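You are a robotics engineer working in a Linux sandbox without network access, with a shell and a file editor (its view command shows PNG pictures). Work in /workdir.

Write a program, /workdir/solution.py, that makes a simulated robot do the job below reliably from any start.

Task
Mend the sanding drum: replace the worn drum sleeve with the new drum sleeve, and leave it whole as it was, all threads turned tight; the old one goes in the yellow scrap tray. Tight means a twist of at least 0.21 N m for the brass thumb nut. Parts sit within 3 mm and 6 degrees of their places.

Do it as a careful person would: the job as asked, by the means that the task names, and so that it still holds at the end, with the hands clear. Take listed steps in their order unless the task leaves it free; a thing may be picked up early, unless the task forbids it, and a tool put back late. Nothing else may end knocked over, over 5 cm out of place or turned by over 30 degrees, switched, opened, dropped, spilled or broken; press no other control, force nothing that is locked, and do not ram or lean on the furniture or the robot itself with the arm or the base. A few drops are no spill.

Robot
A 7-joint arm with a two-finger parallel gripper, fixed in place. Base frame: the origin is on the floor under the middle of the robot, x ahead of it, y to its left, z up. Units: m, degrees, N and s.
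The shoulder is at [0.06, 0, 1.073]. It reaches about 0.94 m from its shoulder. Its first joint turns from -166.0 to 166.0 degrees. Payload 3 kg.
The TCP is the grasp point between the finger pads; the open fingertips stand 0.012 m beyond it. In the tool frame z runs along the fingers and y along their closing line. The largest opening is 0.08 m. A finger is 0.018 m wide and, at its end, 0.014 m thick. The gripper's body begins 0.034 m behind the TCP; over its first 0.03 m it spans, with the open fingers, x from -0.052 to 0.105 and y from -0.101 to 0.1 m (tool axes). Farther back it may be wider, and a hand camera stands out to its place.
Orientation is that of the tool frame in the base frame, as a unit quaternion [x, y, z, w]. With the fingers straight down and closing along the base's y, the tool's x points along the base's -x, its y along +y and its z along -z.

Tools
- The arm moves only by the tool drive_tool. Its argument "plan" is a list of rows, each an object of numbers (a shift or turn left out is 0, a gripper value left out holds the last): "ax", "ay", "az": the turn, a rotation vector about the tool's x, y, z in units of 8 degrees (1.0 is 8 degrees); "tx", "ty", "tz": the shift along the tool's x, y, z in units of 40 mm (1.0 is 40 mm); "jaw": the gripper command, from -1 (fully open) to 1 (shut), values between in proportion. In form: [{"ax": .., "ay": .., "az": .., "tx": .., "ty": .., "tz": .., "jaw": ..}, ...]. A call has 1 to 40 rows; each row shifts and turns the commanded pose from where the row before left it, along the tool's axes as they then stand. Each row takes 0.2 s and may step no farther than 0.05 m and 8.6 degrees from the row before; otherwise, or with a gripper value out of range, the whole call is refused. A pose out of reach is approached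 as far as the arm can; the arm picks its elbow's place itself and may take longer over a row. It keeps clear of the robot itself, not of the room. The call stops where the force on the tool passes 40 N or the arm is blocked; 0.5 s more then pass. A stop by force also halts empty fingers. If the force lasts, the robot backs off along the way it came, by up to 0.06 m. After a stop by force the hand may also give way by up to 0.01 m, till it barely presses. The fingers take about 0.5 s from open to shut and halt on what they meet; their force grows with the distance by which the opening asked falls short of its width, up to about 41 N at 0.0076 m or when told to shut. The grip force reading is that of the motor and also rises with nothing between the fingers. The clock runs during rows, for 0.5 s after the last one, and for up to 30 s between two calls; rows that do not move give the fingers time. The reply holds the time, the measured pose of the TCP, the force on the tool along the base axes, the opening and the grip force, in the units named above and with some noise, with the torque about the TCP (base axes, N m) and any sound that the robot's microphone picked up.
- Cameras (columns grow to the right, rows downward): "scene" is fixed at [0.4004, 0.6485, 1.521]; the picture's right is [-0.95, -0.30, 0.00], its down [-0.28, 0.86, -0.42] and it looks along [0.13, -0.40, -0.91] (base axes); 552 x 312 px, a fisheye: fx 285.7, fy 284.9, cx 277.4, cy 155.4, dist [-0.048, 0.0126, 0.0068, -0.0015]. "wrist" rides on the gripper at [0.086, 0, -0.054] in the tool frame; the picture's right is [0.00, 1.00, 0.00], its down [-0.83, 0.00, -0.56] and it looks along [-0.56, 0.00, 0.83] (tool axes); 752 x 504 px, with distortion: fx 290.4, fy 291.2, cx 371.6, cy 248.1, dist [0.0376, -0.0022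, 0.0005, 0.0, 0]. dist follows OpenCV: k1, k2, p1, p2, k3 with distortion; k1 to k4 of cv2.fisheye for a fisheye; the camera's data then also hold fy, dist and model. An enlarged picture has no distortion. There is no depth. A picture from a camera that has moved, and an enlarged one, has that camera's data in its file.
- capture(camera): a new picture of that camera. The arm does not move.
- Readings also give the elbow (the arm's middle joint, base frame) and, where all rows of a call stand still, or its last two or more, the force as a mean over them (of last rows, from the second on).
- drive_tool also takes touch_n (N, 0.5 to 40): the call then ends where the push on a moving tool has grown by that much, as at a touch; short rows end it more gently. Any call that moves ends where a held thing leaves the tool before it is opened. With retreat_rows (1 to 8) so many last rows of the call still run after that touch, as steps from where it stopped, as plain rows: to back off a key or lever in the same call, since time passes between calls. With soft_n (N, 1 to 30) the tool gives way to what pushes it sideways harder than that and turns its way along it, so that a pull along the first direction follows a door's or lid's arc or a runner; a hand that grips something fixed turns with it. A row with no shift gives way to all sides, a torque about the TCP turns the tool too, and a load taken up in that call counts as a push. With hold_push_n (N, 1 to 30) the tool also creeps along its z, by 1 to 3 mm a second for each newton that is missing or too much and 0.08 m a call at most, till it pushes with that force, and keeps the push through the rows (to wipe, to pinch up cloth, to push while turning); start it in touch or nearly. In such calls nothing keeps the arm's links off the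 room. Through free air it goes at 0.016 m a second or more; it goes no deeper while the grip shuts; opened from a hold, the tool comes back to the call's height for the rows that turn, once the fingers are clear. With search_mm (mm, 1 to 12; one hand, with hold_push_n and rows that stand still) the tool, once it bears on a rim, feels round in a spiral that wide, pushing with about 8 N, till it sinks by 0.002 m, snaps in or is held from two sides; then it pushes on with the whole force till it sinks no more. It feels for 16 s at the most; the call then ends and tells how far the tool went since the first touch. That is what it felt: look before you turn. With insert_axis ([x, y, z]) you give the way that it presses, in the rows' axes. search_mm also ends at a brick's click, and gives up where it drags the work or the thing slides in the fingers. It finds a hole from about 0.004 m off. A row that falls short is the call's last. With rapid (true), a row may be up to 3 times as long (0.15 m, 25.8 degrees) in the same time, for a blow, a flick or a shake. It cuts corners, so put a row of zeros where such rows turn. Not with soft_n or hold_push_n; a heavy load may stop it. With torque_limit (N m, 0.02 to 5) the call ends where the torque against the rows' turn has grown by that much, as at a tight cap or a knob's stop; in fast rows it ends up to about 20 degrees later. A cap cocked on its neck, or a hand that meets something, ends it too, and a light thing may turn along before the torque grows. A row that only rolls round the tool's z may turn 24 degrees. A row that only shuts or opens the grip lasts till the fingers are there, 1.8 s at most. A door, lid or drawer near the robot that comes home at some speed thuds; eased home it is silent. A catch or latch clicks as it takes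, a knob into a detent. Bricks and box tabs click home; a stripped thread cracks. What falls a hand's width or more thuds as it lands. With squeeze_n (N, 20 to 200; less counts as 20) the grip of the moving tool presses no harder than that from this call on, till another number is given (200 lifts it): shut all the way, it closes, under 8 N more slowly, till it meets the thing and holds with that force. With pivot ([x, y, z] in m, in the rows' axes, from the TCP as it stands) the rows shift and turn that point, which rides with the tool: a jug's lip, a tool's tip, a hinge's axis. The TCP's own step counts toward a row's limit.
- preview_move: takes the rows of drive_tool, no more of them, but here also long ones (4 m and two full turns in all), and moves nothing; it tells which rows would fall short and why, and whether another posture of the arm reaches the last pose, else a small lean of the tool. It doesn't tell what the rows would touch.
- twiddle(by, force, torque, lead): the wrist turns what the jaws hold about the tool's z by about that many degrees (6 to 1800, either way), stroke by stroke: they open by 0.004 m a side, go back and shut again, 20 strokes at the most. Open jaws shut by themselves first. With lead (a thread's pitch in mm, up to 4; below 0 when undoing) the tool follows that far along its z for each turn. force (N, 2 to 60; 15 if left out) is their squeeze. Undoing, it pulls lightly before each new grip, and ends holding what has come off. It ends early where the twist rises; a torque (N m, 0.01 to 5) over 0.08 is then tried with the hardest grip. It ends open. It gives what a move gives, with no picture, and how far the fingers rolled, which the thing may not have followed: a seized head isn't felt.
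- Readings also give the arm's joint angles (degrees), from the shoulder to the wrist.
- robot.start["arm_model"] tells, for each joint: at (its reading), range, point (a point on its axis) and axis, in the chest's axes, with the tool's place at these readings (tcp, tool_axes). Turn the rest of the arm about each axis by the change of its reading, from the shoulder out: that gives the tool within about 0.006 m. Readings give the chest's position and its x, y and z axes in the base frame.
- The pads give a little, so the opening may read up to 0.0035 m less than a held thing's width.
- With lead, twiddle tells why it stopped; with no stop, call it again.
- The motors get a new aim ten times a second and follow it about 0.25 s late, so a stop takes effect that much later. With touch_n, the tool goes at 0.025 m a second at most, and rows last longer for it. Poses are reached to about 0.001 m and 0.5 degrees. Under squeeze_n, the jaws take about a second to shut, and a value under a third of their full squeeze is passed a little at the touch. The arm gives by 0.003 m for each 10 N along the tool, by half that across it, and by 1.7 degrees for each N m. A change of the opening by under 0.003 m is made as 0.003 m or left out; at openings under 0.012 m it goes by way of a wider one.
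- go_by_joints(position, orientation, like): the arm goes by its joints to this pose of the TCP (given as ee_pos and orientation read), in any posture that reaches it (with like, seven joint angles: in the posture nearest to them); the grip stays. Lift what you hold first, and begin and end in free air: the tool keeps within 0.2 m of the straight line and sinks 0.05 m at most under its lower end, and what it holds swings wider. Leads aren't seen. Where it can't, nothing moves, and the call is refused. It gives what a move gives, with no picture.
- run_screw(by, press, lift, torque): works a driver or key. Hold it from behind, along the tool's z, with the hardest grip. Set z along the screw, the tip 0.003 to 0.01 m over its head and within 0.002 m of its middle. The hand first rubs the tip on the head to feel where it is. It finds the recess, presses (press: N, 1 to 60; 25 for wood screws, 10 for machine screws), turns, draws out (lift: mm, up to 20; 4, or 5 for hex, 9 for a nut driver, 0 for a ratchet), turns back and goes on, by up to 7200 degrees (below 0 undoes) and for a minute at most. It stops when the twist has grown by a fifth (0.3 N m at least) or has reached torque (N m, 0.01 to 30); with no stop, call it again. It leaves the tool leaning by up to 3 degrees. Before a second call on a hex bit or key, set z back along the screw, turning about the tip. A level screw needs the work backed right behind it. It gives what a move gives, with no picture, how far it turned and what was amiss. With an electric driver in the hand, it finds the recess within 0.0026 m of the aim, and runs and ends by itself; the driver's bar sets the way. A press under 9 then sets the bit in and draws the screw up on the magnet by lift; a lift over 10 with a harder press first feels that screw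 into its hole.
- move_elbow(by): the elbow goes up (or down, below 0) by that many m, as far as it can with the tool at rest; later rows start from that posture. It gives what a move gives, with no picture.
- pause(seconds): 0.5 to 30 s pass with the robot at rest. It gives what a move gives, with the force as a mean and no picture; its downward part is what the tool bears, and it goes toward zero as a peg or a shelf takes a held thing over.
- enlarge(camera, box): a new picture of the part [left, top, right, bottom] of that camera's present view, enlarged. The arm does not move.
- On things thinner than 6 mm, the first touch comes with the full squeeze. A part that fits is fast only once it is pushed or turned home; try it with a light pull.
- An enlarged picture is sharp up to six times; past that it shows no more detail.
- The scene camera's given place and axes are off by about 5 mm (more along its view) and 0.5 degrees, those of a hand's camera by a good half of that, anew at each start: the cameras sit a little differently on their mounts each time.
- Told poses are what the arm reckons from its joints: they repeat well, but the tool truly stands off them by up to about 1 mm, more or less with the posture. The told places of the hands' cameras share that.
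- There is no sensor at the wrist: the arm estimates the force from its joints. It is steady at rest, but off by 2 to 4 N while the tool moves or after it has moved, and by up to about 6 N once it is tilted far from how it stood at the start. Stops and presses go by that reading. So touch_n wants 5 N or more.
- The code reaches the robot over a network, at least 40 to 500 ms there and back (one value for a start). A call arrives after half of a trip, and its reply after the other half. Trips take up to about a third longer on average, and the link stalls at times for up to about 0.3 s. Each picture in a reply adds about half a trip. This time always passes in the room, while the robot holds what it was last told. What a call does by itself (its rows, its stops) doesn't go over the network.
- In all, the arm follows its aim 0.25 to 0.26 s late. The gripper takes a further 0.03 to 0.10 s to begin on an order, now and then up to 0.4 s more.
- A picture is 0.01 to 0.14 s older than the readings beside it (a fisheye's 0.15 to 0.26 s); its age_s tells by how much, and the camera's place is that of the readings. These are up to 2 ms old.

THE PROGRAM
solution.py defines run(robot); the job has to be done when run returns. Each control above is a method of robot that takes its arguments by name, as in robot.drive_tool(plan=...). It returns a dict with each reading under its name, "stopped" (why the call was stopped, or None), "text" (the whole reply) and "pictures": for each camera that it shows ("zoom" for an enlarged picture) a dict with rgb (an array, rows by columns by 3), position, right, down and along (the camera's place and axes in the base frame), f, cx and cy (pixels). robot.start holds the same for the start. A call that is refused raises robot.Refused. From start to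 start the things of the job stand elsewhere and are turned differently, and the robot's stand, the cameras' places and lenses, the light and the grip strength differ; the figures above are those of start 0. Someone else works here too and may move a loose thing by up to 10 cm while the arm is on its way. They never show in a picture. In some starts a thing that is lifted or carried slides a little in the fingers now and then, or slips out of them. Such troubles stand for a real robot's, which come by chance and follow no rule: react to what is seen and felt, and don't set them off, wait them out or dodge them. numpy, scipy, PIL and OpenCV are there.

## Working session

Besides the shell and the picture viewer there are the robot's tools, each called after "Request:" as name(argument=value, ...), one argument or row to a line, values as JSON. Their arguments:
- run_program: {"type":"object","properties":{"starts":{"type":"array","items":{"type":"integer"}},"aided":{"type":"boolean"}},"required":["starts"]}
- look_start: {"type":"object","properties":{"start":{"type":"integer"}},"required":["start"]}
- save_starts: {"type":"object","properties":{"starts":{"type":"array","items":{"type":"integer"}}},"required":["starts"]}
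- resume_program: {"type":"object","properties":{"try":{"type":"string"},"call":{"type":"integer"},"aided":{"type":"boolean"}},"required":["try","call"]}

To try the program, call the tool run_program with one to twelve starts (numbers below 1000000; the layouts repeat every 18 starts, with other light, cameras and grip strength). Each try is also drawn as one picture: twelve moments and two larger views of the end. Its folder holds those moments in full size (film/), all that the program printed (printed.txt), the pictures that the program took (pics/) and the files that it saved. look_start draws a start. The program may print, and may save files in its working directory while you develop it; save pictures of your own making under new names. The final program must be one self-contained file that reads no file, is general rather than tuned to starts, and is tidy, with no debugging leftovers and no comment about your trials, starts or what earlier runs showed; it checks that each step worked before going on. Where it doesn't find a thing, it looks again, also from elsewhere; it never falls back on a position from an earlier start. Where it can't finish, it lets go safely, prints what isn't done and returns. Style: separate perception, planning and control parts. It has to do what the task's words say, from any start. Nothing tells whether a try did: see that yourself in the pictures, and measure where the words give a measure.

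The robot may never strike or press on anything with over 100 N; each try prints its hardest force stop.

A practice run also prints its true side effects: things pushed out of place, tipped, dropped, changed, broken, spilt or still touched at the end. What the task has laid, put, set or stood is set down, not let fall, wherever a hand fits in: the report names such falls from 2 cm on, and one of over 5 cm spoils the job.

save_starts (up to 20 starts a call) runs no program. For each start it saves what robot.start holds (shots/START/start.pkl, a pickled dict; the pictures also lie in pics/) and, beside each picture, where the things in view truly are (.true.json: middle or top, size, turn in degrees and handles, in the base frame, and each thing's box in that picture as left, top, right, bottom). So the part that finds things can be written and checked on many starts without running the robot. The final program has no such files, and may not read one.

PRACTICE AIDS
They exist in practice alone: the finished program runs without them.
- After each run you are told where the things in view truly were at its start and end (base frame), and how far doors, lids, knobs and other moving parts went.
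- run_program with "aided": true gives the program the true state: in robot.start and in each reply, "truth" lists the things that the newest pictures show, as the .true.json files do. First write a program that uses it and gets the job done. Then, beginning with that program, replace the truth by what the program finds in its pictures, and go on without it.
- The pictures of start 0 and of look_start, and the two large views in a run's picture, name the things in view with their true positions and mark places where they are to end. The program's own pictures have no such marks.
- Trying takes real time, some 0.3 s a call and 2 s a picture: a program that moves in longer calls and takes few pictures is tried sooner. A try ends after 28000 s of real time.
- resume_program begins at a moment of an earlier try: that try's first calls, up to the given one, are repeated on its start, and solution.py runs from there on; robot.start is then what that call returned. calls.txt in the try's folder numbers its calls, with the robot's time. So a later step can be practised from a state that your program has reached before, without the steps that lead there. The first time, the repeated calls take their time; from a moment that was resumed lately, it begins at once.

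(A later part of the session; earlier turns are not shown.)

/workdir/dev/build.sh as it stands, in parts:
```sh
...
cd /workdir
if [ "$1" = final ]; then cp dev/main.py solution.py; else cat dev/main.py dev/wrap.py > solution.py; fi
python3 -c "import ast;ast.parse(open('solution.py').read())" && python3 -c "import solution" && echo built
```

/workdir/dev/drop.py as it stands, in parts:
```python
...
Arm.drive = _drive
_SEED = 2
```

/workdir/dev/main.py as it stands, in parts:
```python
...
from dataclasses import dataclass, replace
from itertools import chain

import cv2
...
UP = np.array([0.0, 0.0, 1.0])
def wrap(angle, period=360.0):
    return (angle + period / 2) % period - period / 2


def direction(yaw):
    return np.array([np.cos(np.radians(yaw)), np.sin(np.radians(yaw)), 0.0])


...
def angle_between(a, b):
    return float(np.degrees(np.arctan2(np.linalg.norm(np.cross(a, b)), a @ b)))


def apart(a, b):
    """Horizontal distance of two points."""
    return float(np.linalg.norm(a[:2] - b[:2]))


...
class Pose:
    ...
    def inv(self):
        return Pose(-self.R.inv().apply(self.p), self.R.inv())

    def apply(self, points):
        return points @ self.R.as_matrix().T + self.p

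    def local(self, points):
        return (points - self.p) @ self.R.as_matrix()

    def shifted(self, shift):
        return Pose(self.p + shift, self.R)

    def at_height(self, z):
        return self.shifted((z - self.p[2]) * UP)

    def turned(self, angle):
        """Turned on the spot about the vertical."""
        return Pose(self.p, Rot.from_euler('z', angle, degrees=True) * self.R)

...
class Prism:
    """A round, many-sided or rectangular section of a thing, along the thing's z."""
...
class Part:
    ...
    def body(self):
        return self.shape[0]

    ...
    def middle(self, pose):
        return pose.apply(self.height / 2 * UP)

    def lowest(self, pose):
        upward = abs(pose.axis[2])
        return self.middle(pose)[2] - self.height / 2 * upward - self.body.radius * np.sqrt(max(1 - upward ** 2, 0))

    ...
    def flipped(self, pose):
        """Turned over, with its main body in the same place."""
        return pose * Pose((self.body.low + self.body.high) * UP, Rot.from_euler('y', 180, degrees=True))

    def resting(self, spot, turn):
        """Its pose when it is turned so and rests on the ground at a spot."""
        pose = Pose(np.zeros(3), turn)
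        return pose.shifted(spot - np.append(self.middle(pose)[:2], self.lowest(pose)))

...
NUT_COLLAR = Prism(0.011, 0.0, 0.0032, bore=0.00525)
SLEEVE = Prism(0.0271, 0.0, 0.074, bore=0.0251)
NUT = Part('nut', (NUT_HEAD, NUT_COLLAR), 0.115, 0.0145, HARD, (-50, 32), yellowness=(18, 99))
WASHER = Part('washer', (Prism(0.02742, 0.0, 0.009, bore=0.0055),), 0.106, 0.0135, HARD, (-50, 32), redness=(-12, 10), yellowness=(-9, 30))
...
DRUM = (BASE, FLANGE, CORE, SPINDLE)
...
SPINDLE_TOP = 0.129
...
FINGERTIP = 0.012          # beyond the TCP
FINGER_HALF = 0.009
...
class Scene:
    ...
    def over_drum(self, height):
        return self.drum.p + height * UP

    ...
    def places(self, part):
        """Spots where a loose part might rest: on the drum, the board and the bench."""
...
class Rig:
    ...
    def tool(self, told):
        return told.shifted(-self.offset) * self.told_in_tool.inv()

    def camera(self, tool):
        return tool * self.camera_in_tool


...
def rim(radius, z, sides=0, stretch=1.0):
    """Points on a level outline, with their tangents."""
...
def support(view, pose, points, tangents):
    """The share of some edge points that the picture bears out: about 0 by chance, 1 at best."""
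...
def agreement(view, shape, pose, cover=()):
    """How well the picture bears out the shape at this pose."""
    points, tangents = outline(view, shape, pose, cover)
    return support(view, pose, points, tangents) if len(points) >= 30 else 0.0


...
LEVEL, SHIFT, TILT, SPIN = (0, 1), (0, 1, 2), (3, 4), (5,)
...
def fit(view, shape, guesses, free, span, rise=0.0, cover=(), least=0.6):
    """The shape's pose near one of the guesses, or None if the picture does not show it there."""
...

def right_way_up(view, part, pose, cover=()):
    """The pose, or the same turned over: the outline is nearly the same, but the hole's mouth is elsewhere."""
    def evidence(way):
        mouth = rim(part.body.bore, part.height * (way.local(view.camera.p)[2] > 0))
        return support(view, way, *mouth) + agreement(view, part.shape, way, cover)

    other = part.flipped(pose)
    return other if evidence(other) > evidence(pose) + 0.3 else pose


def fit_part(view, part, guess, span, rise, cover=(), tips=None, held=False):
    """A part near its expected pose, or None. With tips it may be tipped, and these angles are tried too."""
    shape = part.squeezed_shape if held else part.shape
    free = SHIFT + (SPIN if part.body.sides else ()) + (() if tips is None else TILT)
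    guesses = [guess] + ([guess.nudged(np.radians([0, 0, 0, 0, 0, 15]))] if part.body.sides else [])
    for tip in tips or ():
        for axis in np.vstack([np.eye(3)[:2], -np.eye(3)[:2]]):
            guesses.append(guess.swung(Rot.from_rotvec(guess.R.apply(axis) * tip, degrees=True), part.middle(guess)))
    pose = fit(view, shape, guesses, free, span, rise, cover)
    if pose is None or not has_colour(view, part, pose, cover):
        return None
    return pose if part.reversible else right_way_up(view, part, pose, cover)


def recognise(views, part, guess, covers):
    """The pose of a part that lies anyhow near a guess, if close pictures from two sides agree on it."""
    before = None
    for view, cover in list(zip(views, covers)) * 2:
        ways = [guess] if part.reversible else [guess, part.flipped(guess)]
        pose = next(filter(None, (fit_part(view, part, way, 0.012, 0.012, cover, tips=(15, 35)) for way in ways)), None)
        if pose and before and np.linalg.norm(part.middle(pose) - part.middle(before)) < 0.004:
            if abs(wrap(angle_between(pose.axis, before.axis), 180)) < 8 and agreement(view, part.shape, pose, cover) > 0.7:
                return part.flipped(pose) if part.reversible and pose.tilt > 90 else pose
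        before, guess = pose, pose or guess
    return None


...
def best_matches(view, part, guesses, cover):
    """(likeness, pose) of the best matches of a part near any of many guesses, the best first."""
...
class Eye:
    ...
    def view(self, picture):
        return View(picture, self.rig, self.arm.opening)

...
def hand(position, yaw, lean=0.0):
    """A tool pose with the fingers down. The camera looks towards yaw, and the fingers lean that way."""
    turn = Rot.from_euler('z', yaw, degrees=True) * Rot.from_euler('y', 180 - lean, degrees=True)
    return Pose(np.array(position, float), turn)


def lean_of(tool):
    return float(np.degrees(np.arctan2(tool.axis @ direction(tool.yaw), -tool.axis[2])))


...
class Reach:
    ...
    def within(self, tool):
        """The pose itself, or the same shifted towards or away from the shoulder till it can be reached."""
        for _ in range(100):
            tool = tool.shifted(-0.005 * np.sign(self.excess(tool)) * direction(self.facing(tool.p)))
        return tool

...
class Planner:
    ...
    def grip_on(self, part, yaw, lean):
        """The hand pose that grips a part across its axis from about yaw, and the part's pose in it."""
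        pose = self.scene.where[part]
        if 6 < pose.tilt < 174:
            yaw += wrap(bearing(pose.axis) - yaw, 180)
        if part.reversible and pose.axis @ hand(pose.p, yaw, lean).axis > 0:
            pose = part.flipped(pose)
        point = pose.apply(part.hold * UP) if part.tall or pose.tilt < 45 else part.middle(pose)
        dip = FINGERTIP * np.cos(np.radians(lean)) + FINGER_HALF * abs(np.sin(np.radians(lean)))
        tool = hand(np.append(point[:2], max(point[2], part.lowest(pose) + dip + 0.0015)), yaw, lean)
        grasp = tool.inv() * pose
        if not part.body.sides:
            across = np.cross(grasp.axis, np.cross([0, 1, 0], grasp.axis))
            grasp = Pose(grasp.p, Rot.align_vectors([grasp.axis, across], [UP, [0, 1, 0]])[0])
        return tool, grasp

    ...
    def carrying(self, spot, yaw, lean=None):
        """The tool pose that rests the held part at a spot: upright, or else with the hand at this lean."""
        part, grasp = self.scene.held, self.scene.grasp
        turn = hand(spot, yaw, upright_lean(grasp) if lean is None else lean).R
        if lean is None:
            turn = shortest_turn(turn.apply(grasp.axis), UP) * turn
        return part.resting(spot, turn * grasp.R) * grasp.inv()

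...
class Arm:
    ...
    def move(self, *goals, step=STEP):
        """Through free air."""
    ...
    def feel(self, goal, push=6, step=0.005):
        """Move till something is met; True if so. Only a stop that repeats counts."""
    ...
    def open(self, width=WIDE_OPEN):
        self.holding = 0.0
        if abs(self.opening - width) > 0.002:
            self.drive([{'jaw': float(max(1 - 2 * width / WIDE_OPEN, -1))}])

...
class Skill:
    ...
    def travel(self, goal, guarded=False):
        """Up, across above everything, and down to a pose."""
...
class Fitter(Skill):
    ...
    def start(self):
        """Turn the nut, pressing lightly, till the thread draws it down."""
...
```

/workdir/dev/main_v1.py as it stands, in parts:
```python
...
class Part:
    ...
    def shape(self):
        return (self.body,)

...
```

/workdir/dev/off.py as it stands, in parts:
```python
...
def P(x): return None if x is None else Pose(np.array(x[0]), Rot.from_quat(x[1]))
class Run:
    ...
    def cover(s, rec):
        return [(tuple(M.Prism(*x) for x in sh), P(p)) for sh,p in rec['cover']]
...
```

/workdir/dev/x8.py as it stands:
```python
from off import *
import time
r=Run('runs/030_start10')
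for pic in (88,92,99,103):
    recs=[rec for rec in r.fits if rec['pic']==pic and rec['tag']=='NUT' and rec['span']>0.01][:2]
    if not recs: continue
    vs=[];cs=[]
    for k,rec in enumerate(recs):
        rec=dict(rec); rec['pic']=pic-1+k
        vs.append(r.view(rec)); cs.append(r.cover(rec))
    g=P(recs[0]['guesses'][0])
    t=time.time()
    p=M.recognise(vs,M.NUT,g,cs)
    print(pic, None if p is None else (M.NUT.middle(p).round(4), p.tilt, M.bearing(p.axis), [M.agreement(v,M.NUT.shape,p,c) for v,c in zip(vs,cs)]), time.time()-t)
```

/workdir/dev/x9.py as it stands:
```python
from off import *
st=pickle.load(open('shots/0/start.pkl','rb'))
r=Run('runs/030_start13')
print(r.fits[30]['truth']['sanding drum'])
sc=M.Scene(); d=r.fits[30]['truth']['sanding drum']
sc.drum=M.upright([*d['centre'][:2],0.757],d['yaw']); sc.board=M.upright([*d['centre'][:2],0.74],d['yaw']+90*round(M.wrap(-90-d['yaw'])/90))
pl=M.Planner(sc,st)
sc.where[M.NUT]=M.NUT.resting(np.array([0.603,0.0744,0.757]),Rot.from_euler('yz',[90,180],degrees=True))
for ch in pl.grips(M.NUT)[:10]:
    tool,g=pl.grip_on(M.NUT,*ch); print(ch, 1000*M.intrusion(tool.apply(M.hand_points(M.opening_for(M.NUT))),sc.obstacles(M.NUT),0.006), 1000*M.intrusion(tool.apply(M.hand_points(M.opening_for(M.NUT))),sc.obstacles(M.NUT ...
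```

View /workdir/work/m.png

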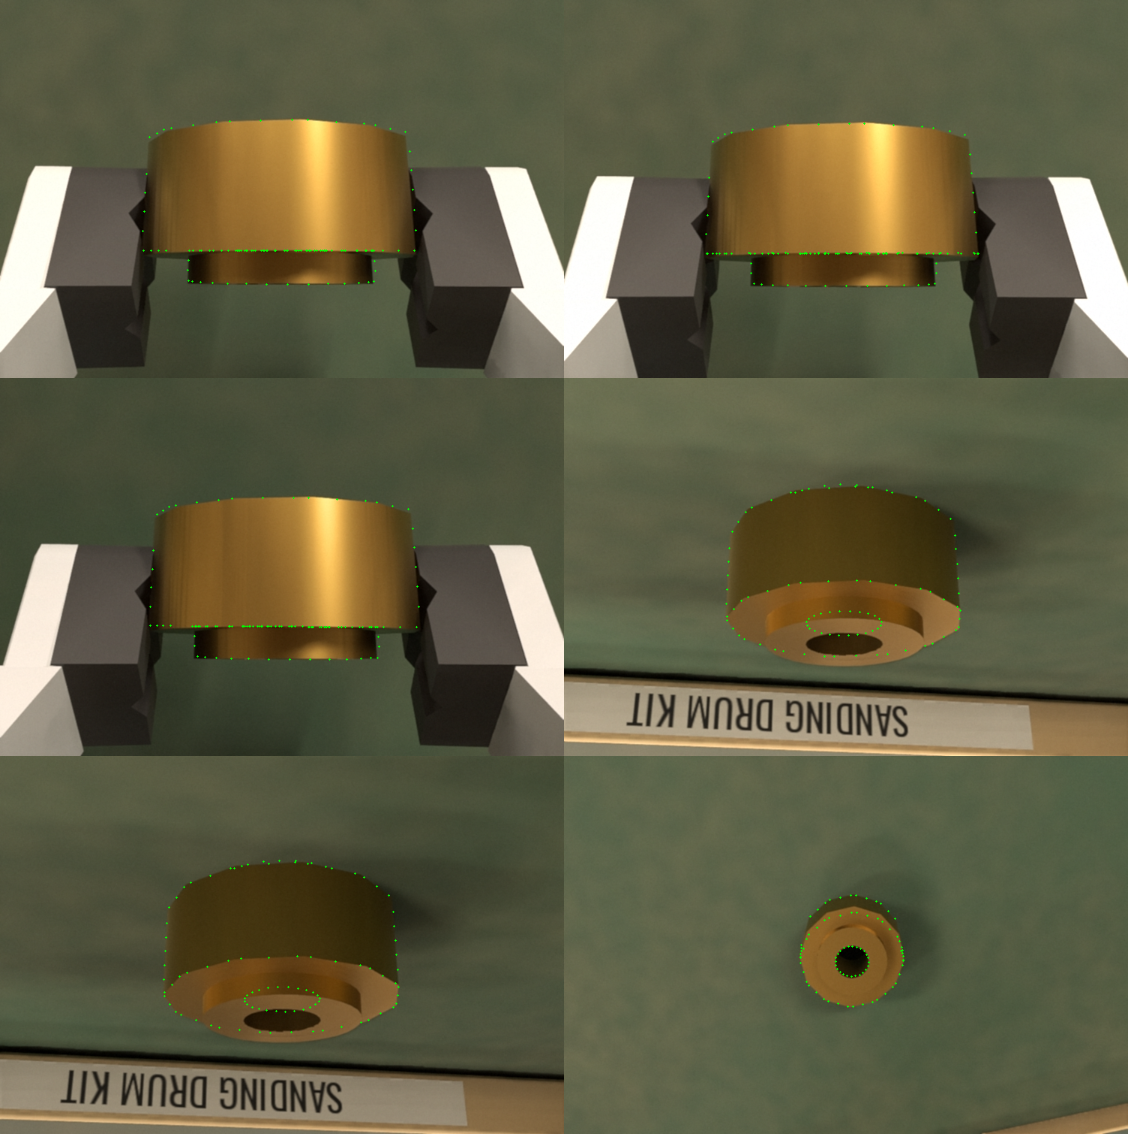

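```bash
cd /workdir && python3 - <<'E'
s=open('dev/main.py').read()
a=s.index("def right_way_up("); b=s.index("def fit_part(")
s=s[:a]+'''def right_way_up(view, part, pose, cover=()):
    """The pose, or the same turned over: told by the outline and, if an end shows, by the hole's mouth."""
    end_shows = abs(angle_between(pose.axis, view.camera.p - part.middle(pose)) - 90) > 15

    def evidence(way):
        mouth = rim(part.body.bore, part.height * (way.local(view.camera.p)[2] > 0))
        return np.mean([agreement(view, part.shape, way, cover)] + [support(view, way, *mouth)] * end_shows)

    other = part.flipped(pose)
    return other if evidence(other) > evidence(pose) + 0.15 else pose


'''+s[b:]
old="""        pose = next(filter(None, (fit_part(view, part, way, 0.012, 0.012, cover, tips=(15, 35)) for way in ways)), None)
"""
new="""        fits = [fit_part(view, part, way, 0.012, 0.012, cover, tips=(15, 35)) for way in ways]
        pose = max(filter(None, fits), key=lambda found: agreement(view, part.shape, found, cover), default=None)
"""
assert old in s
s=s.replace(old,new)
old="        dip = FINGERTIP * np.cos(np.radians(lean)) + FINGER_HALF * abs(np.sin(np.radians(lean)))\n"
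new="        dip = FINGERTIP * np.cos(np.radians(lean)) + (FINGER_HALF + 0.002) * abs(np.sin(np.radians(lean)))\n"
assert old in s
s=s.replace(old,new)
open('dev/main.py','w').write(s)
E
cat dev/t_way.py; python3 dev/x8.py
```

```text
import sys; sys.path.insert(0,'/workdir/dev')
from off import *
from multiprocessing import Pool
def job(d):
    out=[]
    try: r=Run(d)
    except Exception: return out
    for rec in r.fits:
        if rec['tag']!='NUT' or rec['result'] is None: continue
        t=rec['truth'].get('brass thumb nut')
        if t is None: continue
        v=r.view(rec); p=P(rec['result']); c=r.cover(rec)
        if np.linalg.norm(M.NUT.middle(p)-t['centre'])>0.008: continue
        def ev(way):
            return M.support(v,way,*M.rim(0.00525,0.016*(way.local(v.camera.p)[2]>0)))+M.agreement(v,M.NUT.shape,way,c)
        out.append((d,rec['pic'],round(v.f[0]),t['tilt'],round(p.tilt),round(ev(p),2),round(ev(M.NUT.flipped(p)),2)))
    return out
ds=sorted(glob.glob('runs/02[0235]_*'))
R=sum(Pool(8).map(job,ds),[])
d=np.array([x[5]-x[6] for x in R]); print(len(R),np.percentile(d,[0,1,5,25,50,100]))
for x in sorted(R,key=lambda x:x[5]-x[6])[:25]: print(x)
print([x for x in R if x[3]>20][:30])
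88 (array([0.0544, 0.4348, 0.7566]), 90.15180156040111, -92.91494255223438, [0.32795698924731187, 0.912087912087912]) 2.698228597640991
92 None 10.902040719985962
99 (array([0.0544, 0.4345, 0.757 ]), 90.15997115145798, -92.95259328933618, [0.9095744680851061, 0.9139194139194138]) 2.807190179824829
103 None 10.835055589675903
```

```bash
cd /workdir && cat > dev/t_way.py <<'E'
import sys; sys.path.insert(0,'/workdir/dev')
from off import *
from multiprocessing import Pool
def job(d):
    out=[]
    try: r=Run(d)
    except Exception: return out
    for rec in r.fits:
        if rec['tag']!='NUT' or rec['result'] is None or rec['q']<0.6: continue
        t=rec['truth'].get('brass thumb nut')
        if t is None: continue
        p=P(rec['result']); c=r.cover(rec)
        if np.linalg.norm(M.NUT.middle(p)-t['centre'])>0.0025 or abs(p.tilt-t['tilt'])>8: continue
        v=r.view(rec)
        if v.f[0]<400 or abs(M.agreement(v,M.NUT.shape,p,c)-rec['q'])>0.05: continue
        keep=M.right_way_up(v,M.NUT,p,c) is p
        f=M.NUT.flipped(p); back=M.right_way_up(v,M.NUT,f,c) is not f
        out.append((d,rec['pic'],t['tilt'],round(p.tilt),round(M.angle_between(p.axis,v.camera.p-p.p)),keep,back,round(rec['q'],2)))
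    return out
ds=sorted(glob.glob('runs/02[6-9]_*')+glob.glob('runs/03*_*'))
R=sum(Pool(2).map(job,ds),[])
print(len(R), sum(not x[5] for x in R), sum(not x[6] for x in R))
for x in R:
    if not x[5] or not x[6]: print(x)
E
time python3 dev/t_way.py | head -60
```

```text
989 0 1
('runs/031_start11', 27, 90, 90, 86, True, False, 0.84)
real	0m39.311s
user	1m6.118s
sys	0m5.090s
```

```bash
cd /workdir && awk 'length>120 {print NR": "length": "$0}' dev/main.py; python3 -m pyflakes dev/main.py 2>&1 | head; python3 - <<'E'
import re,ast
s=open('/workdir/dev/main.py').read()
t=ast.parse(s)
names=set()
for n in ast.walk(t):
    if isinstance(n,(ast.FunctionDef,ast.ClassDef)): names.add(n.name)
    if isinstance(n,ast.Assign):
        for x in ast.walk(n.targets[0]):
            if isinstance(x,ast.Name) and x.id.isupper(): names.add(x.id)
for n in sorted(names):
    if len(re.findall(r'\b'+n+r'\b',s))<2: print('unused',n)
E
grep -n "#" dev/main.py | cut -c1-160
```

```text
163: 122:         return (replace(body, radius=body.radius - self.give, bore=body.bore - self.give, stretch=oval),) + self.shape[1:]
193: 139: WASHER = Part('washer', (Prism(0.02742, 0.0, 0.009, bore=0.0055),), 0.106, 0.0135, HARD, (-50, 32), redness=(-12, 10), yellowness=(-9, 30))
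565: 124:     return fit(view, DRUM, [guess.turned(angle) for angle in (0, 5, -5, 11, -11)], LEVEL + SPIN, 0.006, 0, cover, least=0.5)
629: 124:             if abs(wrap(angle_between(pose.axis, before.axis), 180)) < 8 and agreement(view, part.shape, pose, cover) > 0.7:
671: 131:     for tilt, span, chosen in ((0, 1, near), (25, 360, near & raised), (48, 360, near & raised), (90, 180, near), (65, 360, near)):
673: 126:         for score, pose in best_matches(view, part, [part.resting(p, turn) for p in places[chosen] for turn in turns], cover):
818: 124:     points += [(x, y, z) for x in across[[0, -1]] for y in np.linspace(-0.1, 0.1, 21) for z in np.linspace(-0.11, -0.05, 7)]
819: 124:     points += [(x, y, z) for x in (-0.06, 0.06) for y in np.linspace(-0.06, 0.06, 7) for z in np.linspace(-0.25, -0.12, 10)]
870: 129:         return max(np.linalg.norm(wrist - self.shoulder) - self.STRETCHED, 0) + min(apart(wrist, self.shoulder) - self.FOLDED, 0)
897: 121:         return [(hand(self.shoulder + out * direction(yaw), yaw), [yaw, shoulder, 0.0, 118.0 - shoulder, 0.0, 62.0, 0.0])
925: 125:         between = [hand(start.p + k * (goal.p - start.p), start.yaw + k * turn, (1 - k) * lean_of(start) + k * lean_of(goal))
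986: 126:         spots = [scene.board.apply(np.array([x, y, 0])) for y in (-0.18, -0.21, -0.24) for x in np.arange(-0.18, 0.181, 0.03)]
1151: 128:             self.reading = self.robot.go_by_joints(position=tool.p.tolist(), orientation=tool.R.as_quat().tolist(), like=joints)
1211: 121:         self.travel(self.reach.within(hand(point - back * direction(yaw), yaw).at_height(self.scene.drum.p[2] + height)))
1411: 121:             return sum(apart(tool.p, miss.p) < 0.015 and (tool.inv() * miss).R.magnitude() < 0.3 for miss in self.misses)
1413: 122:         grips = [(choice, self.planner.grip_on(part, *choice)[0]) for choice in self.planner.grips(part, least_lean)[:30]]
1578: 121:             arm.feel(self.planner.carrying(scene.over_drum(depth - 0.004), yaw), push=14 if part.tall else 6, step=0.003)
1584: 131:             arm.move(arm.aim.shifted((scene.drum.p[2] + SPINDLE_TOP + 0.01 - part.lowest(arm.pose * scene.grasp)) * UP), step=0.01)
python3.13: No module named pyflakes
unused __mul__
unused run
28:# ======================================================================== models
113:    radius: float          # to the flats, if it has any
117:    sides: int = 0         # 0 is round
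118:    stretch: float = 1.0   # length along x over width along y
119:    foot: bool = True      # whether its lower edge shows
129:    shape: tuple           # prisms, its main body first
130:    seat: float            # height of its place on the drum, over the drum's underside
131:    hold: float            # height of the TCP over its underside when it is gripped
133:    leans: tuple           # how far the hand may lean either way while it stands the part on the bench
136:    give: float = 0.0      # how far its wall yields to a finger
205:THREAD_START = 0.124       # where the nut rests before it has taken the thread
213:LEAFLET_BEHIND = 0.37      # from the middle of the board to that of the room which the leaflet takes up
215:FINGERTIP = 0.012          # beyond the TCP
225:        self.home = None       # where the drum is to stay
226:        self.board = None      # on the bench, its y pointing away from the robot
228:        self.where = {}        # poses of the parts that are neither held nor lost
231:        self.grasp = None      # the held part's pose in the tool frame
295:# ==================================================================== perception
302:    offset: np.ndarray     # of the told pose, in the base frame
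797:# ====================================================================== planning
1036:# ======================================================================= control
1046:        self.holding = 0.0     # width of what is gripped
1173:# ======================================================================== skills
1399:        self.misses = []       # tool poses at which a grip has failed
1591:    HOLD = 0.017           # of the TCP over the nut's underside, which keeps the fingertips off the washer
1716:# ======================================================================= the job
```

```bash
cd /workdir && python3 - <<'E'
s=open('dev/main.py').read()
def rep(old,new):
    global s
    assert s.count(old)==1,(s.count(old),old)
    s=s.replace(old,new)
rep("""        return (replace(body, radius=body.radius - self.give, bore=body.bore - self.give, stretch=oval),) + self.shape[1:]
""","""        squeezed = replace(body, radius=body.radius - self.give, bore=body.bore - self.give, stretch=oval)
        return (squeezed,) + self.shape[1:]
""")
rep("""SLEEVE = Prism(0.0271, 0.0, 0.074, bore=0.0251)
""","""DISC = Prism(0.02742, 0.0, 0.009, bore=0.0055)
SLEEVE = Prism(0.0271, 0.0, 0.074, bore=0.0251)
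""")
rep("(Prism(0.02742, 0.0, 0.009, bore=0.0055),), 0.106","(DISC,), 0.106")
rep("""    return fit(view, DRUM, [guess.turned(angle) for angle in (0, 5, -5, 11, -11)], LEVEL + SPIN, 0.006, 0, cover, least=0.5)
""","""    guesses = [guess.turned(angle) for angle in (0, 5, -5, 11, -11)]
    return fit(view, DRUM, guesses, LEVEL + SPIN, 0.006, 0, cover, least=0.5)
""")
rep("""            if abs(wrap(angle_between(pose.axis, before.axis), 180)) < 8 and agreement(view, part.shape, pose, cover) > 0.7:
""","""            parallel = abs(wrap(angle_between(pose.axis, before.axis), 180)) < 8
            if parallel and agreement(view, part.shape, pose, cover) > 0.7:
""")
rep("""    for tilt, span, chosen in ((0, 1, near), (25, 360, near & raised), (48, 360, near & raised), (90, 180, near), (65, 360, near)):
""","""    attitudes = (0, 1, near), (25, 360, near & raised), (48, 360, near & raised), (90, 180, near), (65, 360, near)
    for tilt, span, chosen in attitudes:
""")
rep("""        for score, pose in best_matches(view, part, [part.resting(p, turn) for p in places[chosen] for turn in turns], cover):
""","""        guesses = [part.resting(place, turn) for place in places[chosen] for turn in turns]
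        for score, pose in best_matches(view, part, guesses, cover):
""")
rep("""    points += [(x, y, z) for x in across[[0, -1]] for y in np.linspace(-0.1, 0.1, 21) for z in np.linspace(-0.11, -0.05, 7)]
    points += [(x, y, z) for x in (-0.06, 0.06) for y in np.linspace(-0.06, 0.06, 7) for z in np.linspace(-0.25, -0.12, 10)]
""","""    points += product(across[[0, -1]], np.linspace(-0.1, 0.1, 21), np.linspace(-0.11, -0.05, 7))
    points += product((-0.06, 0.06), np.linspace(-0.06, 0.06, 7), np.linspace(-0.25, -0.12, 10))
""")
rep("from itertools import chain\n","from itertools import chain, product\n")
rep("""        return max(np.linalg.norm(wrist - self.shoulder) - self.STRETCHED, 0) + min(apart(wrist, self.shoulder) - self.FOLDED, 0)
""","""        too_far = max(np.linalg.norm(wrist - self.shoulder) - self.STRETCHED, 0)
        return too_far + min(apart(wrist, self.shoulder) - self.FOLDED, 0)
""")
rep("""        return [(hand(self.shoulder + out * direction(yaw), yaw), [yaw, shoulder, 0.0, 118.0 - shoulder, 0.0, 62.0, 0.0])
                for out, shoulder in ((0.548, 0.0), (0.46, -16.0))]
""","""        return [(hand(self.shoulder + out * direction(yaw), yaw), [yaw, pitch, 0.0, 118.0 - pitch, 0.0, 62.0, 0.0])
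                for out, pitch in ((0.548, 0.0), (0.46, -16.0))]
""")
rep("""        between = [hand(start.p + k * (goal.p - start.p), start.yaw + k * turn, (1 - k) * lean_of(start) + k * lean_of(goal))
""","""        tip = lean_of(goal) - lean_of(start)
        between = [hand(start.p + k * (goal.p - start.p), start.yaw + k * turn, lean_of(start) + k * tip)
""")
rep("""        spots = [scene.board.apply(np.array([x, y, 0])) for y in (-0.18, -0.21, -0.24) for x in np.arange(-0.18, 0.181, 0.03)]
""","""        spots = scene.board.apply(np.array(list(product(np.arange(-0.18, 0.181, 0.03), (-0.18, -0.21, -0.24), [0]))))
""")
rep("""            self.reading = self.robot.go_by_joints(position=tool.p.tolist(), orientation=tool.R.as_quat().tolist(), like=joints)
""","""            self.reading = self.robot.go_by_joints(position=tool.p.tolist(), orientation=tool.R.as_quat().tolist(),
                                                   like=joints)
""")
rep("""        self.travel(self.reach.within(hand(point - back * direction(yaw), yaw).at_height(self.scene.drum.p[2] + height)))
""","""        tool = hand(point - back * direction(yaw), yaw).at_height(self.scene.drum.p[2] + height)
        self.travel(self.reach.within(tool))
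""")
rep("""            return sum(apart(tool.p, miss.p) < 0.015 and (tool.inv() * miss).R.magnitude() < 0.3 for miss in self.misses)

        grips = [(choice, self.planner.grip_on(part, *choice)[0]) for choice in self.planner.grips(part, least_lean)[:30]]
""","""            near = [miss for miss in self.misses if apart(tool.p, miss.p) < 0.015]
            return sum((tool.inv() * miss).R.magnitude() < 0.3 for miss in near)

        choices = self.planner.grips(part, least_lean)[:30]
        grips = [(choice, self.planner.grip_on(part, *choice)[0]) for choice in choices]
""")
rep("""            arm.feel(self.planner.carrying(scene.over_drum(depth - 0.004), yaw), push=14 if part.tall else 6, step=0.003)
""","""            home = self.planner.carrying(scene.over_drum(depth - 0.004), yaw)
            arm.feel(home, push=14 if part.tall else 6, step=0.003)
""")
rep("""            arm.move(arm.aim.shifted((scene.drum.p[2] + SPINDLE_TOP + 0.01 - part.lowest(arm.pose * scene.grasp)) * UP), step=0.01)
""","""            rise = scene.drum.p[2] + SPINDLE_TOP + 0.01 - part.lowest(arm.pose * scene.grasp)
            arm.move(arm.aim.shifted(rise * UP), step=0.01)
""")
open('dev/main.py','w').write(s)
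E
awk 'length>120 {print NR": "length": "$0}' dev/main.py; python3 dev/x9.py | head -4; cp dev/main.py dev/main_v32.py; sed -i 's/^_SEED = 2/_SEED = 3/' dev/drop.py; cat dev/main.py dev/wrap.py dev/drop.py > solution.py; python3 -c "import ast;ast.parse(open('solution.py').read())"; grep -h "elbow \[" runs/031*/log.txt | cut -c1-110
```

```text
{'name': 'sanding drum', 'centre': [0.675, 0.07, 0.821], 'size': [0.12, 0.12, 0.129], 'yaw': -90.0, 'tilt': 0, 'foot_top_z': [0.757, 0.886]}
(np.float64(360.0), 15) 5.799160977831787 0.0
(np.float64(360.0), 20) 6.561475306981203 0.5614753069812031
(np.float64(360.0), 10) 7.192770067486729 0.0
[ 306   569.9]   elbow [0.085 0.079 1.389] j [-53 -0 125 118 0 62 0] [0.2264 0.5225 1.0734] None 'clock: 569.9
[ 307   574.9]   elbow [0.056 -0.002 1.400] j [70 -15 2 135 1 60 -1] [0.1994 0.4384 1.0727] None 'clock: 574.9
[ 152   246.3]   elbow [0.075 0.082 1.389] j [68 0 11 118 0 62 -0] [0.1591 0.5396 1.0727] None 'clock: 246.3\n
[ 153   247.8]   elbow [0.058 -0.002 1.400] j [79 -15 1 135 0 60 -0] [0.1431 0.4524 1.0736] None 'clock: 247.8
[ 449   824.0]   elbow [0.104 0.069 1.389] j [36 -0 22 118 0 61 -0] [0.3521 0.4636 1.0727] None 'clock: 824.0\
[ 450   825.4]   elbow [0.057 -0.001 1.400] j [56 -15 1 135 1 60 -0] [0.3055 0.3887 1.0729] None 'clock: 825.4
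```

Request:
run_program(
  starts=[7,15,17,4,3,8],
  aided=true,
)

```text
start 7: the program ran to its end; ended at 608 s after 397 calls; force stops 0; side effects: none; picture: runs/032_start7/film.png
truly, at the start (base frame, m): new drum sleeve middle [0.587, 0.46, 0.794], turned 82.0 degrees; clamp washer middle [0.499, 0.598, 0.867], turned -45.0 degrees; brass thumb nut middle [0.499, 0.598, 0.88], turned -45.0 degrees; worn drum sleeve middle [0.499, 0.598, 0.825], turned -45.0 degrees; yellow scrap tray top [0.346, 0.75, 0.761], turned -45.0 degrees; sanding drum middle [0.499, 0.598, 0.821], turned -45.0 degrees
truly, at the end (base frame, m): new drum sleeve middle [0.498, 0.598, 0.825], turned 95.0 degrees; clamp washer middle [0.499, 0.598, 0.867], turned -48.0 degrees; brass thumb nut middle [0.499, 0.598, 0.88], turned 17.0 degrees; worn drum sleeve middle [0.345, 0.748, 0.798], turned -30.0 degrees; yellow scrap tray top [0.347, 0.75, 0.761], turned -45.0 degrees; sanding drum middle [0.499, 0.598, 0.821], turned -45.0 degrees; sanding drum kit board middle [0.499, 0.598, 0.748], turned -45.0 degrees; yellow scrap tray middle [0.347, 0.75, 0.774], turned -45.0 degrees
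find and measure the drum
find the tray and the new sleeve
take the nut off
  DROP nut at row 4 of 15
  trouble: the part has slipped out of the fingers
  DROP nut at row 20 of 30
  trouble: the part has slipped out of the fingers
take the washer off
put the worn sleeve in the scrap tray
fit the new sleeve
  DROP new sleeve at row 2 of 14
  trouble: the part has slipped out of the fingers
fit the washer
screw the nut on tight
check the result
Done: the new sleeve is on, the nut is tight and the worn sleeve is in the scrap tray.
calls 397 pics 86 clock 608.1

start 15: the program ran to its end; ended at 687 s after 426 calls; force stops 0; side effects: none; picture: runs/032_start15/film.png
truly, at the start (base frame, m): new drum sleeve middle [0.549, 0.561, 0.794], turned -163.0 degrees; clamp washer middle [0.463, 0.633, 0.867], turned -45.0 degrees; brass thumb nut middle [0.463, 0.633, 0.88], turned -45.0 degrees; worn drum sleeve middle [0.463, 0.633, 0.825], turned -45.0 degrees; yellow scrap tray top [0.311, 0.785, 0.761], turned -45.0 degrees; sanding drum middle [0.463, 0.633, 0.821], turned -45.0 degrees; sanding drum kit board middle [0.463, 0.633, 0.748], turned -45.0 degrees
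truly, at the end (base frame, m): new drum sleeve middle [0.463, 0.633, 0.825], turned -48.0 degrees; clamp washer middle [0.464, 0.634, 0.867], turned -15.0 degrees; brass thumb nut middle [0.463, 0.633, 0.88], turned 172.0 degrees; worn drum sleeve middle [0.31, 0.783, 0.798], turned 29.0 degrees; yellow scrap tray top [0.311, 0.785, 0.761], turned -45.0 degrees; sanding drum middle [0.463, 0.633, 0.821], turned -45.0 degrees; sanding drum kit board middle [0.463, 0.633, 0.748], turned -45.0 degrees; yellow scrap tray middle [0.311, 0.785, 0.774], turned -45.0 degrees
find and measure the drum
find the tray and the new sleeve
take the nut off
take the washer off
  DROP washer at row 12 of 17
  trouble: the part has slipped out of the fingers
put the worn sleeve in the scrap tray
  DROP worn sleeve at row 5 of 11
  trouble: the part has slipped out of the fingers
fit the new sleeve
  DROP new sleeve at row 10 of 12
  trouble: the part has slipped out of the fingers
fit the washer
screw the nut on tight
check the result
Done: the new sleeve is on, the nut is tight and the worn sleeve is in the scrap tray.
calls 426 pics 94 clock 686.5

start 17: the program ran to its end; ended at 696 s after 419 calls; force stops 0; side effects: none; picture: runs/032_start17/film.png
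truly, at the start (base frame, m): new drum sleeve middle [0.553, 0.503, 0.794], turned 90.0 degrees; clamp washer middle [0.463, 0.633, 0.867], turned -45.0 degrees; brass thumb nut middle [0.463, 0.633, 0.88], turned -45.0 degrees; worn drum sleeve middle [0.463, 0.633, 0.825], turned -45.0 degrees; yellow scrap tray top [0.311, 0.785, 0.761], turned -45.0 degrees
truly, at the end (base frame, m): new drum sleeve middle [0.463, 0.633, 0.825], turned 102.0 degrees; clamp washer middle [0.464, 0.633, 0.867], turned -76.0 degrees; brass thumb nut middle [0.463, 0.633, 0.88], turned -157.0 degrees; worn drum sleeve middle [0.309, 0.781, 0.798], turned -48.0 degrees; yellow scrap tray top [0.311, 0.785, 0.761], turned -45.0 degrees; sanding drum middle [0.463, 0.633, 0.821], turned -45.0 degrees; sanding drum kit board middle [0.463, 0.633, 0.748], turned -45.0 degrees; yellow scrap tray middle [0.311, 0.785, 0.774], turned -45.0 degrees
find and measure the drum
find the tray and the new sleeve
take the nut off
  DROP nut at row 4 of 15
  trouble: the part has slipped out of the fingers
  DROP nut at row 11 of 18
  trouble: the part has slipped out of the fingers
take the washer off
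  DROP washer at row 1 of 17
  trouble: the part has slipped out of the fingers
  DROP washer at row 18 of 20
  trouble: the part has slipped out of the fingers
put the worn sleeve in the scrap tray
  DROP worn sleeve at row 1 of 11
  trouble: the part has slipped out of the fingers
fit the new sleeve
fit the washer
screw the nut on tight
check the result
Done: the new sleeve is on, the nut is tight and the worn sleeve is in the scrap tray.
calls 419 pics 95 clock 695.5

start 4: the program ran to its end; ended at 746 s after 594 calls; force stops 0; side effects: none; picture: runs/032_start4/film.png
truly, at the start (base frame, m): new drum sleeve middle [0.752, 0.441, 0.794], turned -44.0 degrees; clamp washer middle [0.534, 0.562, 0.867], turned -45.0 degrees; brass thumb nut middle [0.534, 0.562, 0.88], turned -45.0 degrees; worn drum sleeve middle [0.534, 0.562, 0.825], turned -45.0 degrees; yellow scrap tray top [0.382, 0.714, 0.761], turned -45.0 degrees; sanding drum middle [0.534, 0.562, 0.821], turned -45.0 degrees; sanding drum kit board middle [0.534, 0.562, 0.748], turned -45.0 degrees
truly, at the end (base frame, m): new drum sleeve middle [0.534, 0.563, 0.825], turned 36.0 degrees; clamp washer middle [0.535, 0.564, 0.867], turned -1.0 degrees; brass thumb nut middle [0.652, 0.67, 0.755], turned -46.0 degrees; worn drum sleeve middle [0.381, 0.711, 0.798], turned -29.0 degrees; yellow scrap tray top [0.382, 0.714, 0.761], turned -45.0 degrees; sanding drum middle [0.534, 0.563, 0.821], turned -45.0 degrees; sanding drum kit board middle [0.534, 0.562, 0.748], turned -45.0 degrees; yellow scrap tray middle [0.382, 0.714, 0.774], turned -45.0 degrees; sanding drum leaflet middle [0.653, 0.855, 0.873], turned -46.0 degrees
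find and measure the drum
find the tray and the new sleeve
take the nut off
  DROP nut at row 7 of 17
  trouble: the part has slipped out of the fingers
take the washer off
  DROP washer at row 15 of 17
  trouble: the part has slipped out of the fingers
put the worn sleeve in the scrap tray
fit the new sleeve
  DROP new sleeve at row 15 of 17
  trouble: the part has slipped out of the fingers
fit the washer
  DROP washer at row 12 of 18
  trouble: the part has slipped out of the fingers
screw the nut on tight
  DROP nut at row 1 of 5
  trouble: the part has slipped out of the fingers
  trouble: the nut is out of reach
  trouble: the nut is out of reach
  trouble: the nut is out of reach
  trouble: the nut is out of reach
  trouble: the nut is out of reach
  trouble: the nut is out of reach
  trouble: the nut is out of reach
  trouble: the nut is out of reach
  trouble: the nut is out of reach
Not done: screw the nut on tight; check the result.
calls 594 pics 70 clock 746.0

start 3: the program ran to its end; ended at 740 s after 481 calls; force stops 0; side effects: none; picture: runs/032_start3/film.png
truly, at the start (base frame, m): new drum sleeve middle [0.59, 0.443, 0.794], turned 86.0 degrees; clamp washer middle [0.499, 0.527, 0.867], turned -45.0 degrees; brass thumb nut middle [0.499, 0.527, 0.88], turned -45.0 degrees; worn drum sleeve middle [0.499, 0.527, 0.825], turned -45.0 degrees; yellow scrap tray top [0.347, 0.679, 0.761], turned -45.0 degrees; sanding drum middle [0.499, 0.527, 0.821], turned -45.0 degrees; yellow scrap tray middle [0.347, 0.679, 0.774], turned -45.0 degrees; sanding drum kit board middle [0.499, 0.527, 0.748], turned -45.0 degrees
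truly, at the end (base frame, m): new drum sleeve middle [0.498, 0.527, 0.825], turned 46.0 degrees; clamp washer middle [0.499, 0.527, 0.867], turned -44.0 degrees; brass thumb nut middle [0.498, 0.526, 0.88], turned -164.0 degrees; worn drum sleeve middle [0.347, 0.678, 0.798], turned 47.0 degrees; yellow scrap tray top [0.347, 0.679, 0.761], turned -45.0 degrees; sanding drum middle [0.498, 0.526, 0.821], turned -45.0 degrees; sanding drum kit board middle [0.499, 0.527, 0.748], turned -45.0 degrees; yellow scrap tray middle [0.347, 0.679, 0.774], turned -45.0 degrees
find and measure the drum
find the tray and the new sleeve
take the nut off
  DROP nut at row 2 of 15
  trouble: the part has slipped out of the fingers
take the washer off
put the worn sleeve in the scrap tray
  DROP worn sleeve at row 5 of 12
  trouble: the part has slipped out of the fingers
fit the new sleeve
  DROP new sleeve at row 2 of 5
  trouble: the part has slipped out of the fingers
fit the washer
screw the nut on tight
  DROP nut at row 3 of 17
  trouble: the part has slipped out of the fingers
check the result
Done: the new sleeve is on, the nut is tight and the worn sleeve is in the scrap tray.
calls 481 pics 101 clock 739.7

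start 8: the program ran to its end; ended at 631 s after 405 calls; force stops 0; side effects: drum worn was dropped, not set down; drum nut was dropped, not set down; drum washer was dropped, not set down; picture: runs/032_start8/film.png
truly, at the start (base frame, m): new drum sleeve middle [0.586, -0.033, 0.794], turned -88.0 degrees; clamp washer middle [0.625, 0.07, 0.867], turned -90.0 degrees; brass thumb nut middle [0.625, 0.07, 0.88], turned -90.0 degrees; worn drum sleeve middle [0.625, 0.07, 0.825], turned -90.0 degrees; yellow scrap tray top [0.625, 0.285, 0.761], turned -90.0 degrees; yellow scrap tray middle [0.625, 0.285, 0.774], turned -90.0 degrees; sanding drum middle [0.625, 0.07, 0.821], turned -90.0 degrees; sanding drum kit board middle [0.625, 0.07, 0.748], turned -90.0 degrees
truly, at the end (base frame, m): new drum sleeve middle [0.624, 0.071, 0.825], turned -105.0 degrees; clamp washer middle [0.624, 0.07, 0.867], turned -88.0 degrees; brass thumb nut middle [0.623, 0.071, 0.88], turned 58.0 degrees; worn drum sleeve middle [0.644, 0.295, 0.788], turned 0.0 degrees; yellow scrap tray top [0.625, 0.285, 0.761], turned -90.0 degrees; sanding drum middle [0.623, 0.071, 0.821], turned -91.0 degrees; sanding drum kit board middle [0.625, 0.07, 0.748], turned -90.0 degrees; yellow scrap tray middle [0.625, 0.285, 0.774], turned -90.0 degrees
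find and measure the drum
find the tray and the new sleeve
take the nut off
  DROP nut at row 3 of 15
  trouble: the part has slipped out of the fingers
take the washer off
  DROP washer at row 5 of 17
  trouble: the part has slipped out of the fingers
put the worn sleeve in the scrap tray
  DROP worn sleeve at row 7 of 12
  trouble: the part has slipped out of the fingers
fit the new sleeve
  DROP new sleeve at row 3 of 5
  trouble: the part has slipped out of the fingers
fit the washer
screw the nut on tight
  DROP nut at row 6 of 17
  trouble: the part has slipped out of the fingers
check the result
Done: the new sleeve is on, the nut is tight and the worn sleeve is in the scrap tray.
calls 405 pics 90 clock 630.5
```

```bash
cd /workdir && cmp dev/main.py dev/main_v32.py && echo same; grep -n "thud\|DROP" runs/032_start8/log.txt runs/031_start13/log.txt | cut -c1-210; n=$(grep -n "out of reach" runs/032_start4/log.txt | head -1 | cut -d: -f1); sed -n "$((n-28)),$((n))p" runs/032_start4/log.txt | cut -c1-200
```

```text
same
runs/032_start8/log.txt:230:[ 116   161.6] DROP nut at row 3 of 15
runs/032_start8/log.txt:231:[ 117   163.6]   drive n=5  jaw=-0.30 -> [0.5345 0.0704 0.9315] yaw 3.9 lean 0.3 F[-0.8 1.1 -1.0] Tz 0.27 w 0.0522 g 0 j3 -17 j7 5  ['heard: thud']
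runs/032_start8/log.txt:351:[ 160   240.8] DROP washer at row 5 of 17
runs/032_start8/log.txt:352:[ 161   242.8]   drive n=7  jaw=-0.87 -> [0.4748 0.1551 0.9871] yaw 20.6 lean 0.0 F[-0.1 -0.3 0.1] Tz 0.23 w 0.0745 g 0 j3 6 j7 -1  ['heard: thud']
runs/032_start8/log.txt:408:[ 179   269.2] DROP worn sleeve at row 7 of 12
runs/032_start8/log.txt:409:[ 180   271.6]   drive n=9  jaw=-0.85 -> [0.6473 0.2550 0.9832] yaw 22.8 lean 0.2 F[0.1 -1.1 -1.7] Tz 0.12 w 0.0745 g 0 j3 8 j7 3  ['heard: thud']
runs/032_start8/log.txt:522:[ 200   319.4] DROP new sleeve at row 3 of 5
runs/032_start8/log.txt:640:[ 252   426.9] DROP nut at row 6 of 17
runs/032_start8/log.txt:641:[ 253   429.1]   drive n=8  jaw=-0.30 -> [0.4395 0.0714 0.9296] yaw 11.1 lean -0.6 F[-0.4 -0.5 -0.9] Tz 0.09 w 0.0522 g 0 j3 17 j7 -5  ['heard: thud']
runs/031_start13/log.txt:225:[ 117   212.8] DROP nut at row 5 of 15
runs/031_start13/log.txt:226:[ 118   216.0]   drive n=7  jaw=-0.30 -> [0.5394 0.0691 0.9308] yaw 5.7 lean 0.3 F[1.6 -1.1 1.8] Tz 0.05 w 0.0520 g 0 j3 -5 j7 2  ['heard: thud']
runs/031_start13/log.txt:282:[ 137   250.7] DROP nut at row 10 of 16
runs/031_start13/log.txt:283:[ 138   254.8]   drive n=12  jaw=-0.30 -> [0.4941 0.0682 0.8780] yaw 8.9 lean 0.1 F[-1.2 0.5 1.1] Tz 0.06 w 0.0522 g 0 j3 -3 j7 -0  ['heard: thud']
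runs/031_start13/log.txt:395:[ 175   315.3] DROP washer at row 13 of 17
runs/031_start13/log.txt:396:[ 176   320.2]   drive n=15  jaw=-0.87 -> [0.4966 -0.0822 0.8290] yaw -10.7 lean -0.0 F[-0.3 -0.2 1.3] Tz -0.08 w 0.0747 g 0 j3 -8 j7 -4  ['heard: thud']
runs/031_start13/log.txt:657:[ 218   455.2] DROP worn sleeve at row 1 of 9
runs/031_start13/log.txt:658:[ 219   460.8]   drive n=3  jaw=-0.85 -> [0.6719 0.2834 0.9846] yaw 25.1 lean 0.4 F[0.6 0.1 1.9] Tz -0.09 w 0.0745 g 0 j3 12 j7 4  ['heard: thud']
runs/031_start13/log.txt:713:[ 237   494.3] DROP new sleeve at row 4 of 12
runs/031_start13/log.txt:714:[ 238   496.5]   drive n=6  jaw=-0.85 -> [0.6563 -0.0320 0.9838] yaw 27.0 lean 0.1 F[-0.1 0.5 0.2] Tz -0.05 w 0.0737 g 0 j3 8 j7 -29  ['heard: thud']
runs/031_start13/log.txt:759:[ 258   534.8]   drive n=12   -> [0.6648 0.0046 0.9835] yaw 28.5 lean 0.1 F[0.1 -1.4 0.9] Tz -0.09 w 0.0365 g 0 j3 7 j7 -26 STOP row 8: the held thing left the tool; the commande ['
runs/031_start13/log.txt:841:[ 295   613.1] DROP washer at row 7 of 18
runs/031_start13/log.txt:842:[ 296   616.0]   drive n=9  jaw=-0.87 -> [0.5332 -0.0511 0.9291] yaw -7.5 lean -0.1 F[-0.4 0.0 2.0] Tz -0.01 w 0.0745 g 0 j3 -1 j7 2  ['heard: thud']
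[ 318   628.9]   preview would fall short: row 9 (row 9: the arm is stretched; short by 0.088 m and 0.0 degrees; no clear posture reaches the last pose from here)
[ 319   628.9]   preview would fall short: row 4, 5 (row 4: the arm is stretched; short by 0.012 m and 0.0 degrees; no clear posture reaches the last pose from here)
[ 320   628.9]   preview would fall short: row 8, 9 (row 8: the arm is stretched; short by 0.012 m and 0.0 degrees; no clear posture reaches the last pose from here)
[ 321   628.9]   preview would fall short: row 4, 5 (row 4: the arm is stretched; short by 0.021 m and 0.0 degrees; no clear posture reaches the last pose from here)
[ 322   628.9]   preview would fall short: row 9 (row 9: the arm is stretched; short by 0.03 m and 0.0 degrees; no clear posture reaches the last pose from here)
[ 323   628.9]   preview would fall short: row 4, 5 (row 4: the arm is stretched; short by 0.036 m and 0.0 degrees; no clear posture reaches the last pose from here)
[ 324   628.9]   preview would fall short: row 8, 9 (row 8: the arm is stretched; short by 0.021 m and 0.0 degrees; no clear posture reaches the last pose from here)
[ 325   628.9]   preview would fall short: row 5 (row 5: the arm is stretched; short by 0.086 m and 0.0 degrees; no clear posture reaches the last pose from here)
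[ 326   628.9]   preview would fall short: row 4, 5 (row 4: the arm is stretched; short by 0.046 m and 0.0 degrees; no clear posture reaches the last pose from here)
[ 327   628.9]   preview would fall short: row 4, 5 (row 4: the arm is stretched; short by 0.055 m and 0.0 degrees; no clear posture reaches the last pose from here)
[ 328   628.9]   preview would fall short: row 8, 9 (row 8: the arm is stretched; short by 0.036 m and 0.0 degrees; no clear posture reaches the last pose from here)
[ 329   628.9]   preview would fall short: row 4, 5 (row 4: the arm is stretched; short by 0.068 m and 0.0 degrees; no clear posture reaches the last pose from here)
[ 330   628.9]   preview would fall short: row 9 (row 9: the arm is stretched; short by 0.018 m and 0.0 degrees; no clear posture reaches the last pose from here)
[ 331   628.9]   preview would fall short: row 8, 9 (row 8: the arm is stretched; short by 0.046 m and 0.0 degrees; no clear posture reaches the last pose from here)
[ 332   628.9]   preview would fall short: row 5 (row 5: the arm is stretched; short by 0.066 m and 0.0 degrees; no clear posture reaches the last pose from here)
[ 333   628.9]   preview would fall short: row 9 (row 9: the arm is stretched; short by 0.018 m and 0.0 degrees; no clear posture reaches the last pose from here)
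[ 334   628.9]   preview would fall short: row 8, 9 (row 8: the arm is stretched; short by 0.056 m and 0.0 degrees; no clear posture reaches the last pose from here)
[ 335   628.9]   preview would fall short: row 9 (row 9: the arm is stretched; short by 0.018 m and 0.0 degrees; no clear posture reaches the last pose from here)
[ 336   628.9]   preview would fall short: row 4, 5 (row 4: the arm is stretched; short by 0.08 m and 0.0 degrees; no clear posture reaches the last pose from here)
[ 337   628.9]   preview would fall short: row 5 (row 5: the arm is stretched; short by 0.044 m and 0.0 degrees; no clear posture reaches the last pose from here)
[ 338   628.9]   preview would fall short: row 8, 9 (row 8: the arm is stretched; short by 0.071 m and 0.0 degrees; no clear posture reaches the last pose from here)
[ 339   628.9]   preview would fall short: row 9 (row 9: the arm is stretched; short by 0.019 m and 0.0 degrees; no clear posture reaches the last pose from here)
[ 340   628.9]   preview would fall short: row 4, 5 (row 4: the arm is stretched; short by 0.088 m and 0.0 degrees; no clear posture reaches the last pose from here)
[ 341   628.9]   preview would fall short: row 8, 9 (row 8: the arm is stretched; short by 0.081 m and 0.0 degrees; no clear posture reaches the last pose from here)
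[ 342   628.9]   preview would fall short: row 5 (row 5: the arm is stretched; short by 0.032 m and 0.0 degrees; no clear posture reaches the last pose from here)
[ 343   628.9]   preview would fall short: row 4, 5 (row 4: the arm is stretched; short by 0.098 m and 0.0 degrees; no clear posture reaches the last pose from here)
[ 344   628.9]   preview would fall short: row 9 (row 9: the arm is stretched; short by 0.031 m and 0.0 degrees; no clear posture reaches the last pose from here)
[ 345   628.9]   preview would fall short: row 8, 9 (row 8: the arm is stretched; short by 0.088 m and 0.0 degrees; no clear posture reaches the last pose from here)
[ 345   628.9] < choose_grip raised Trouble: the nut is out of reach
```

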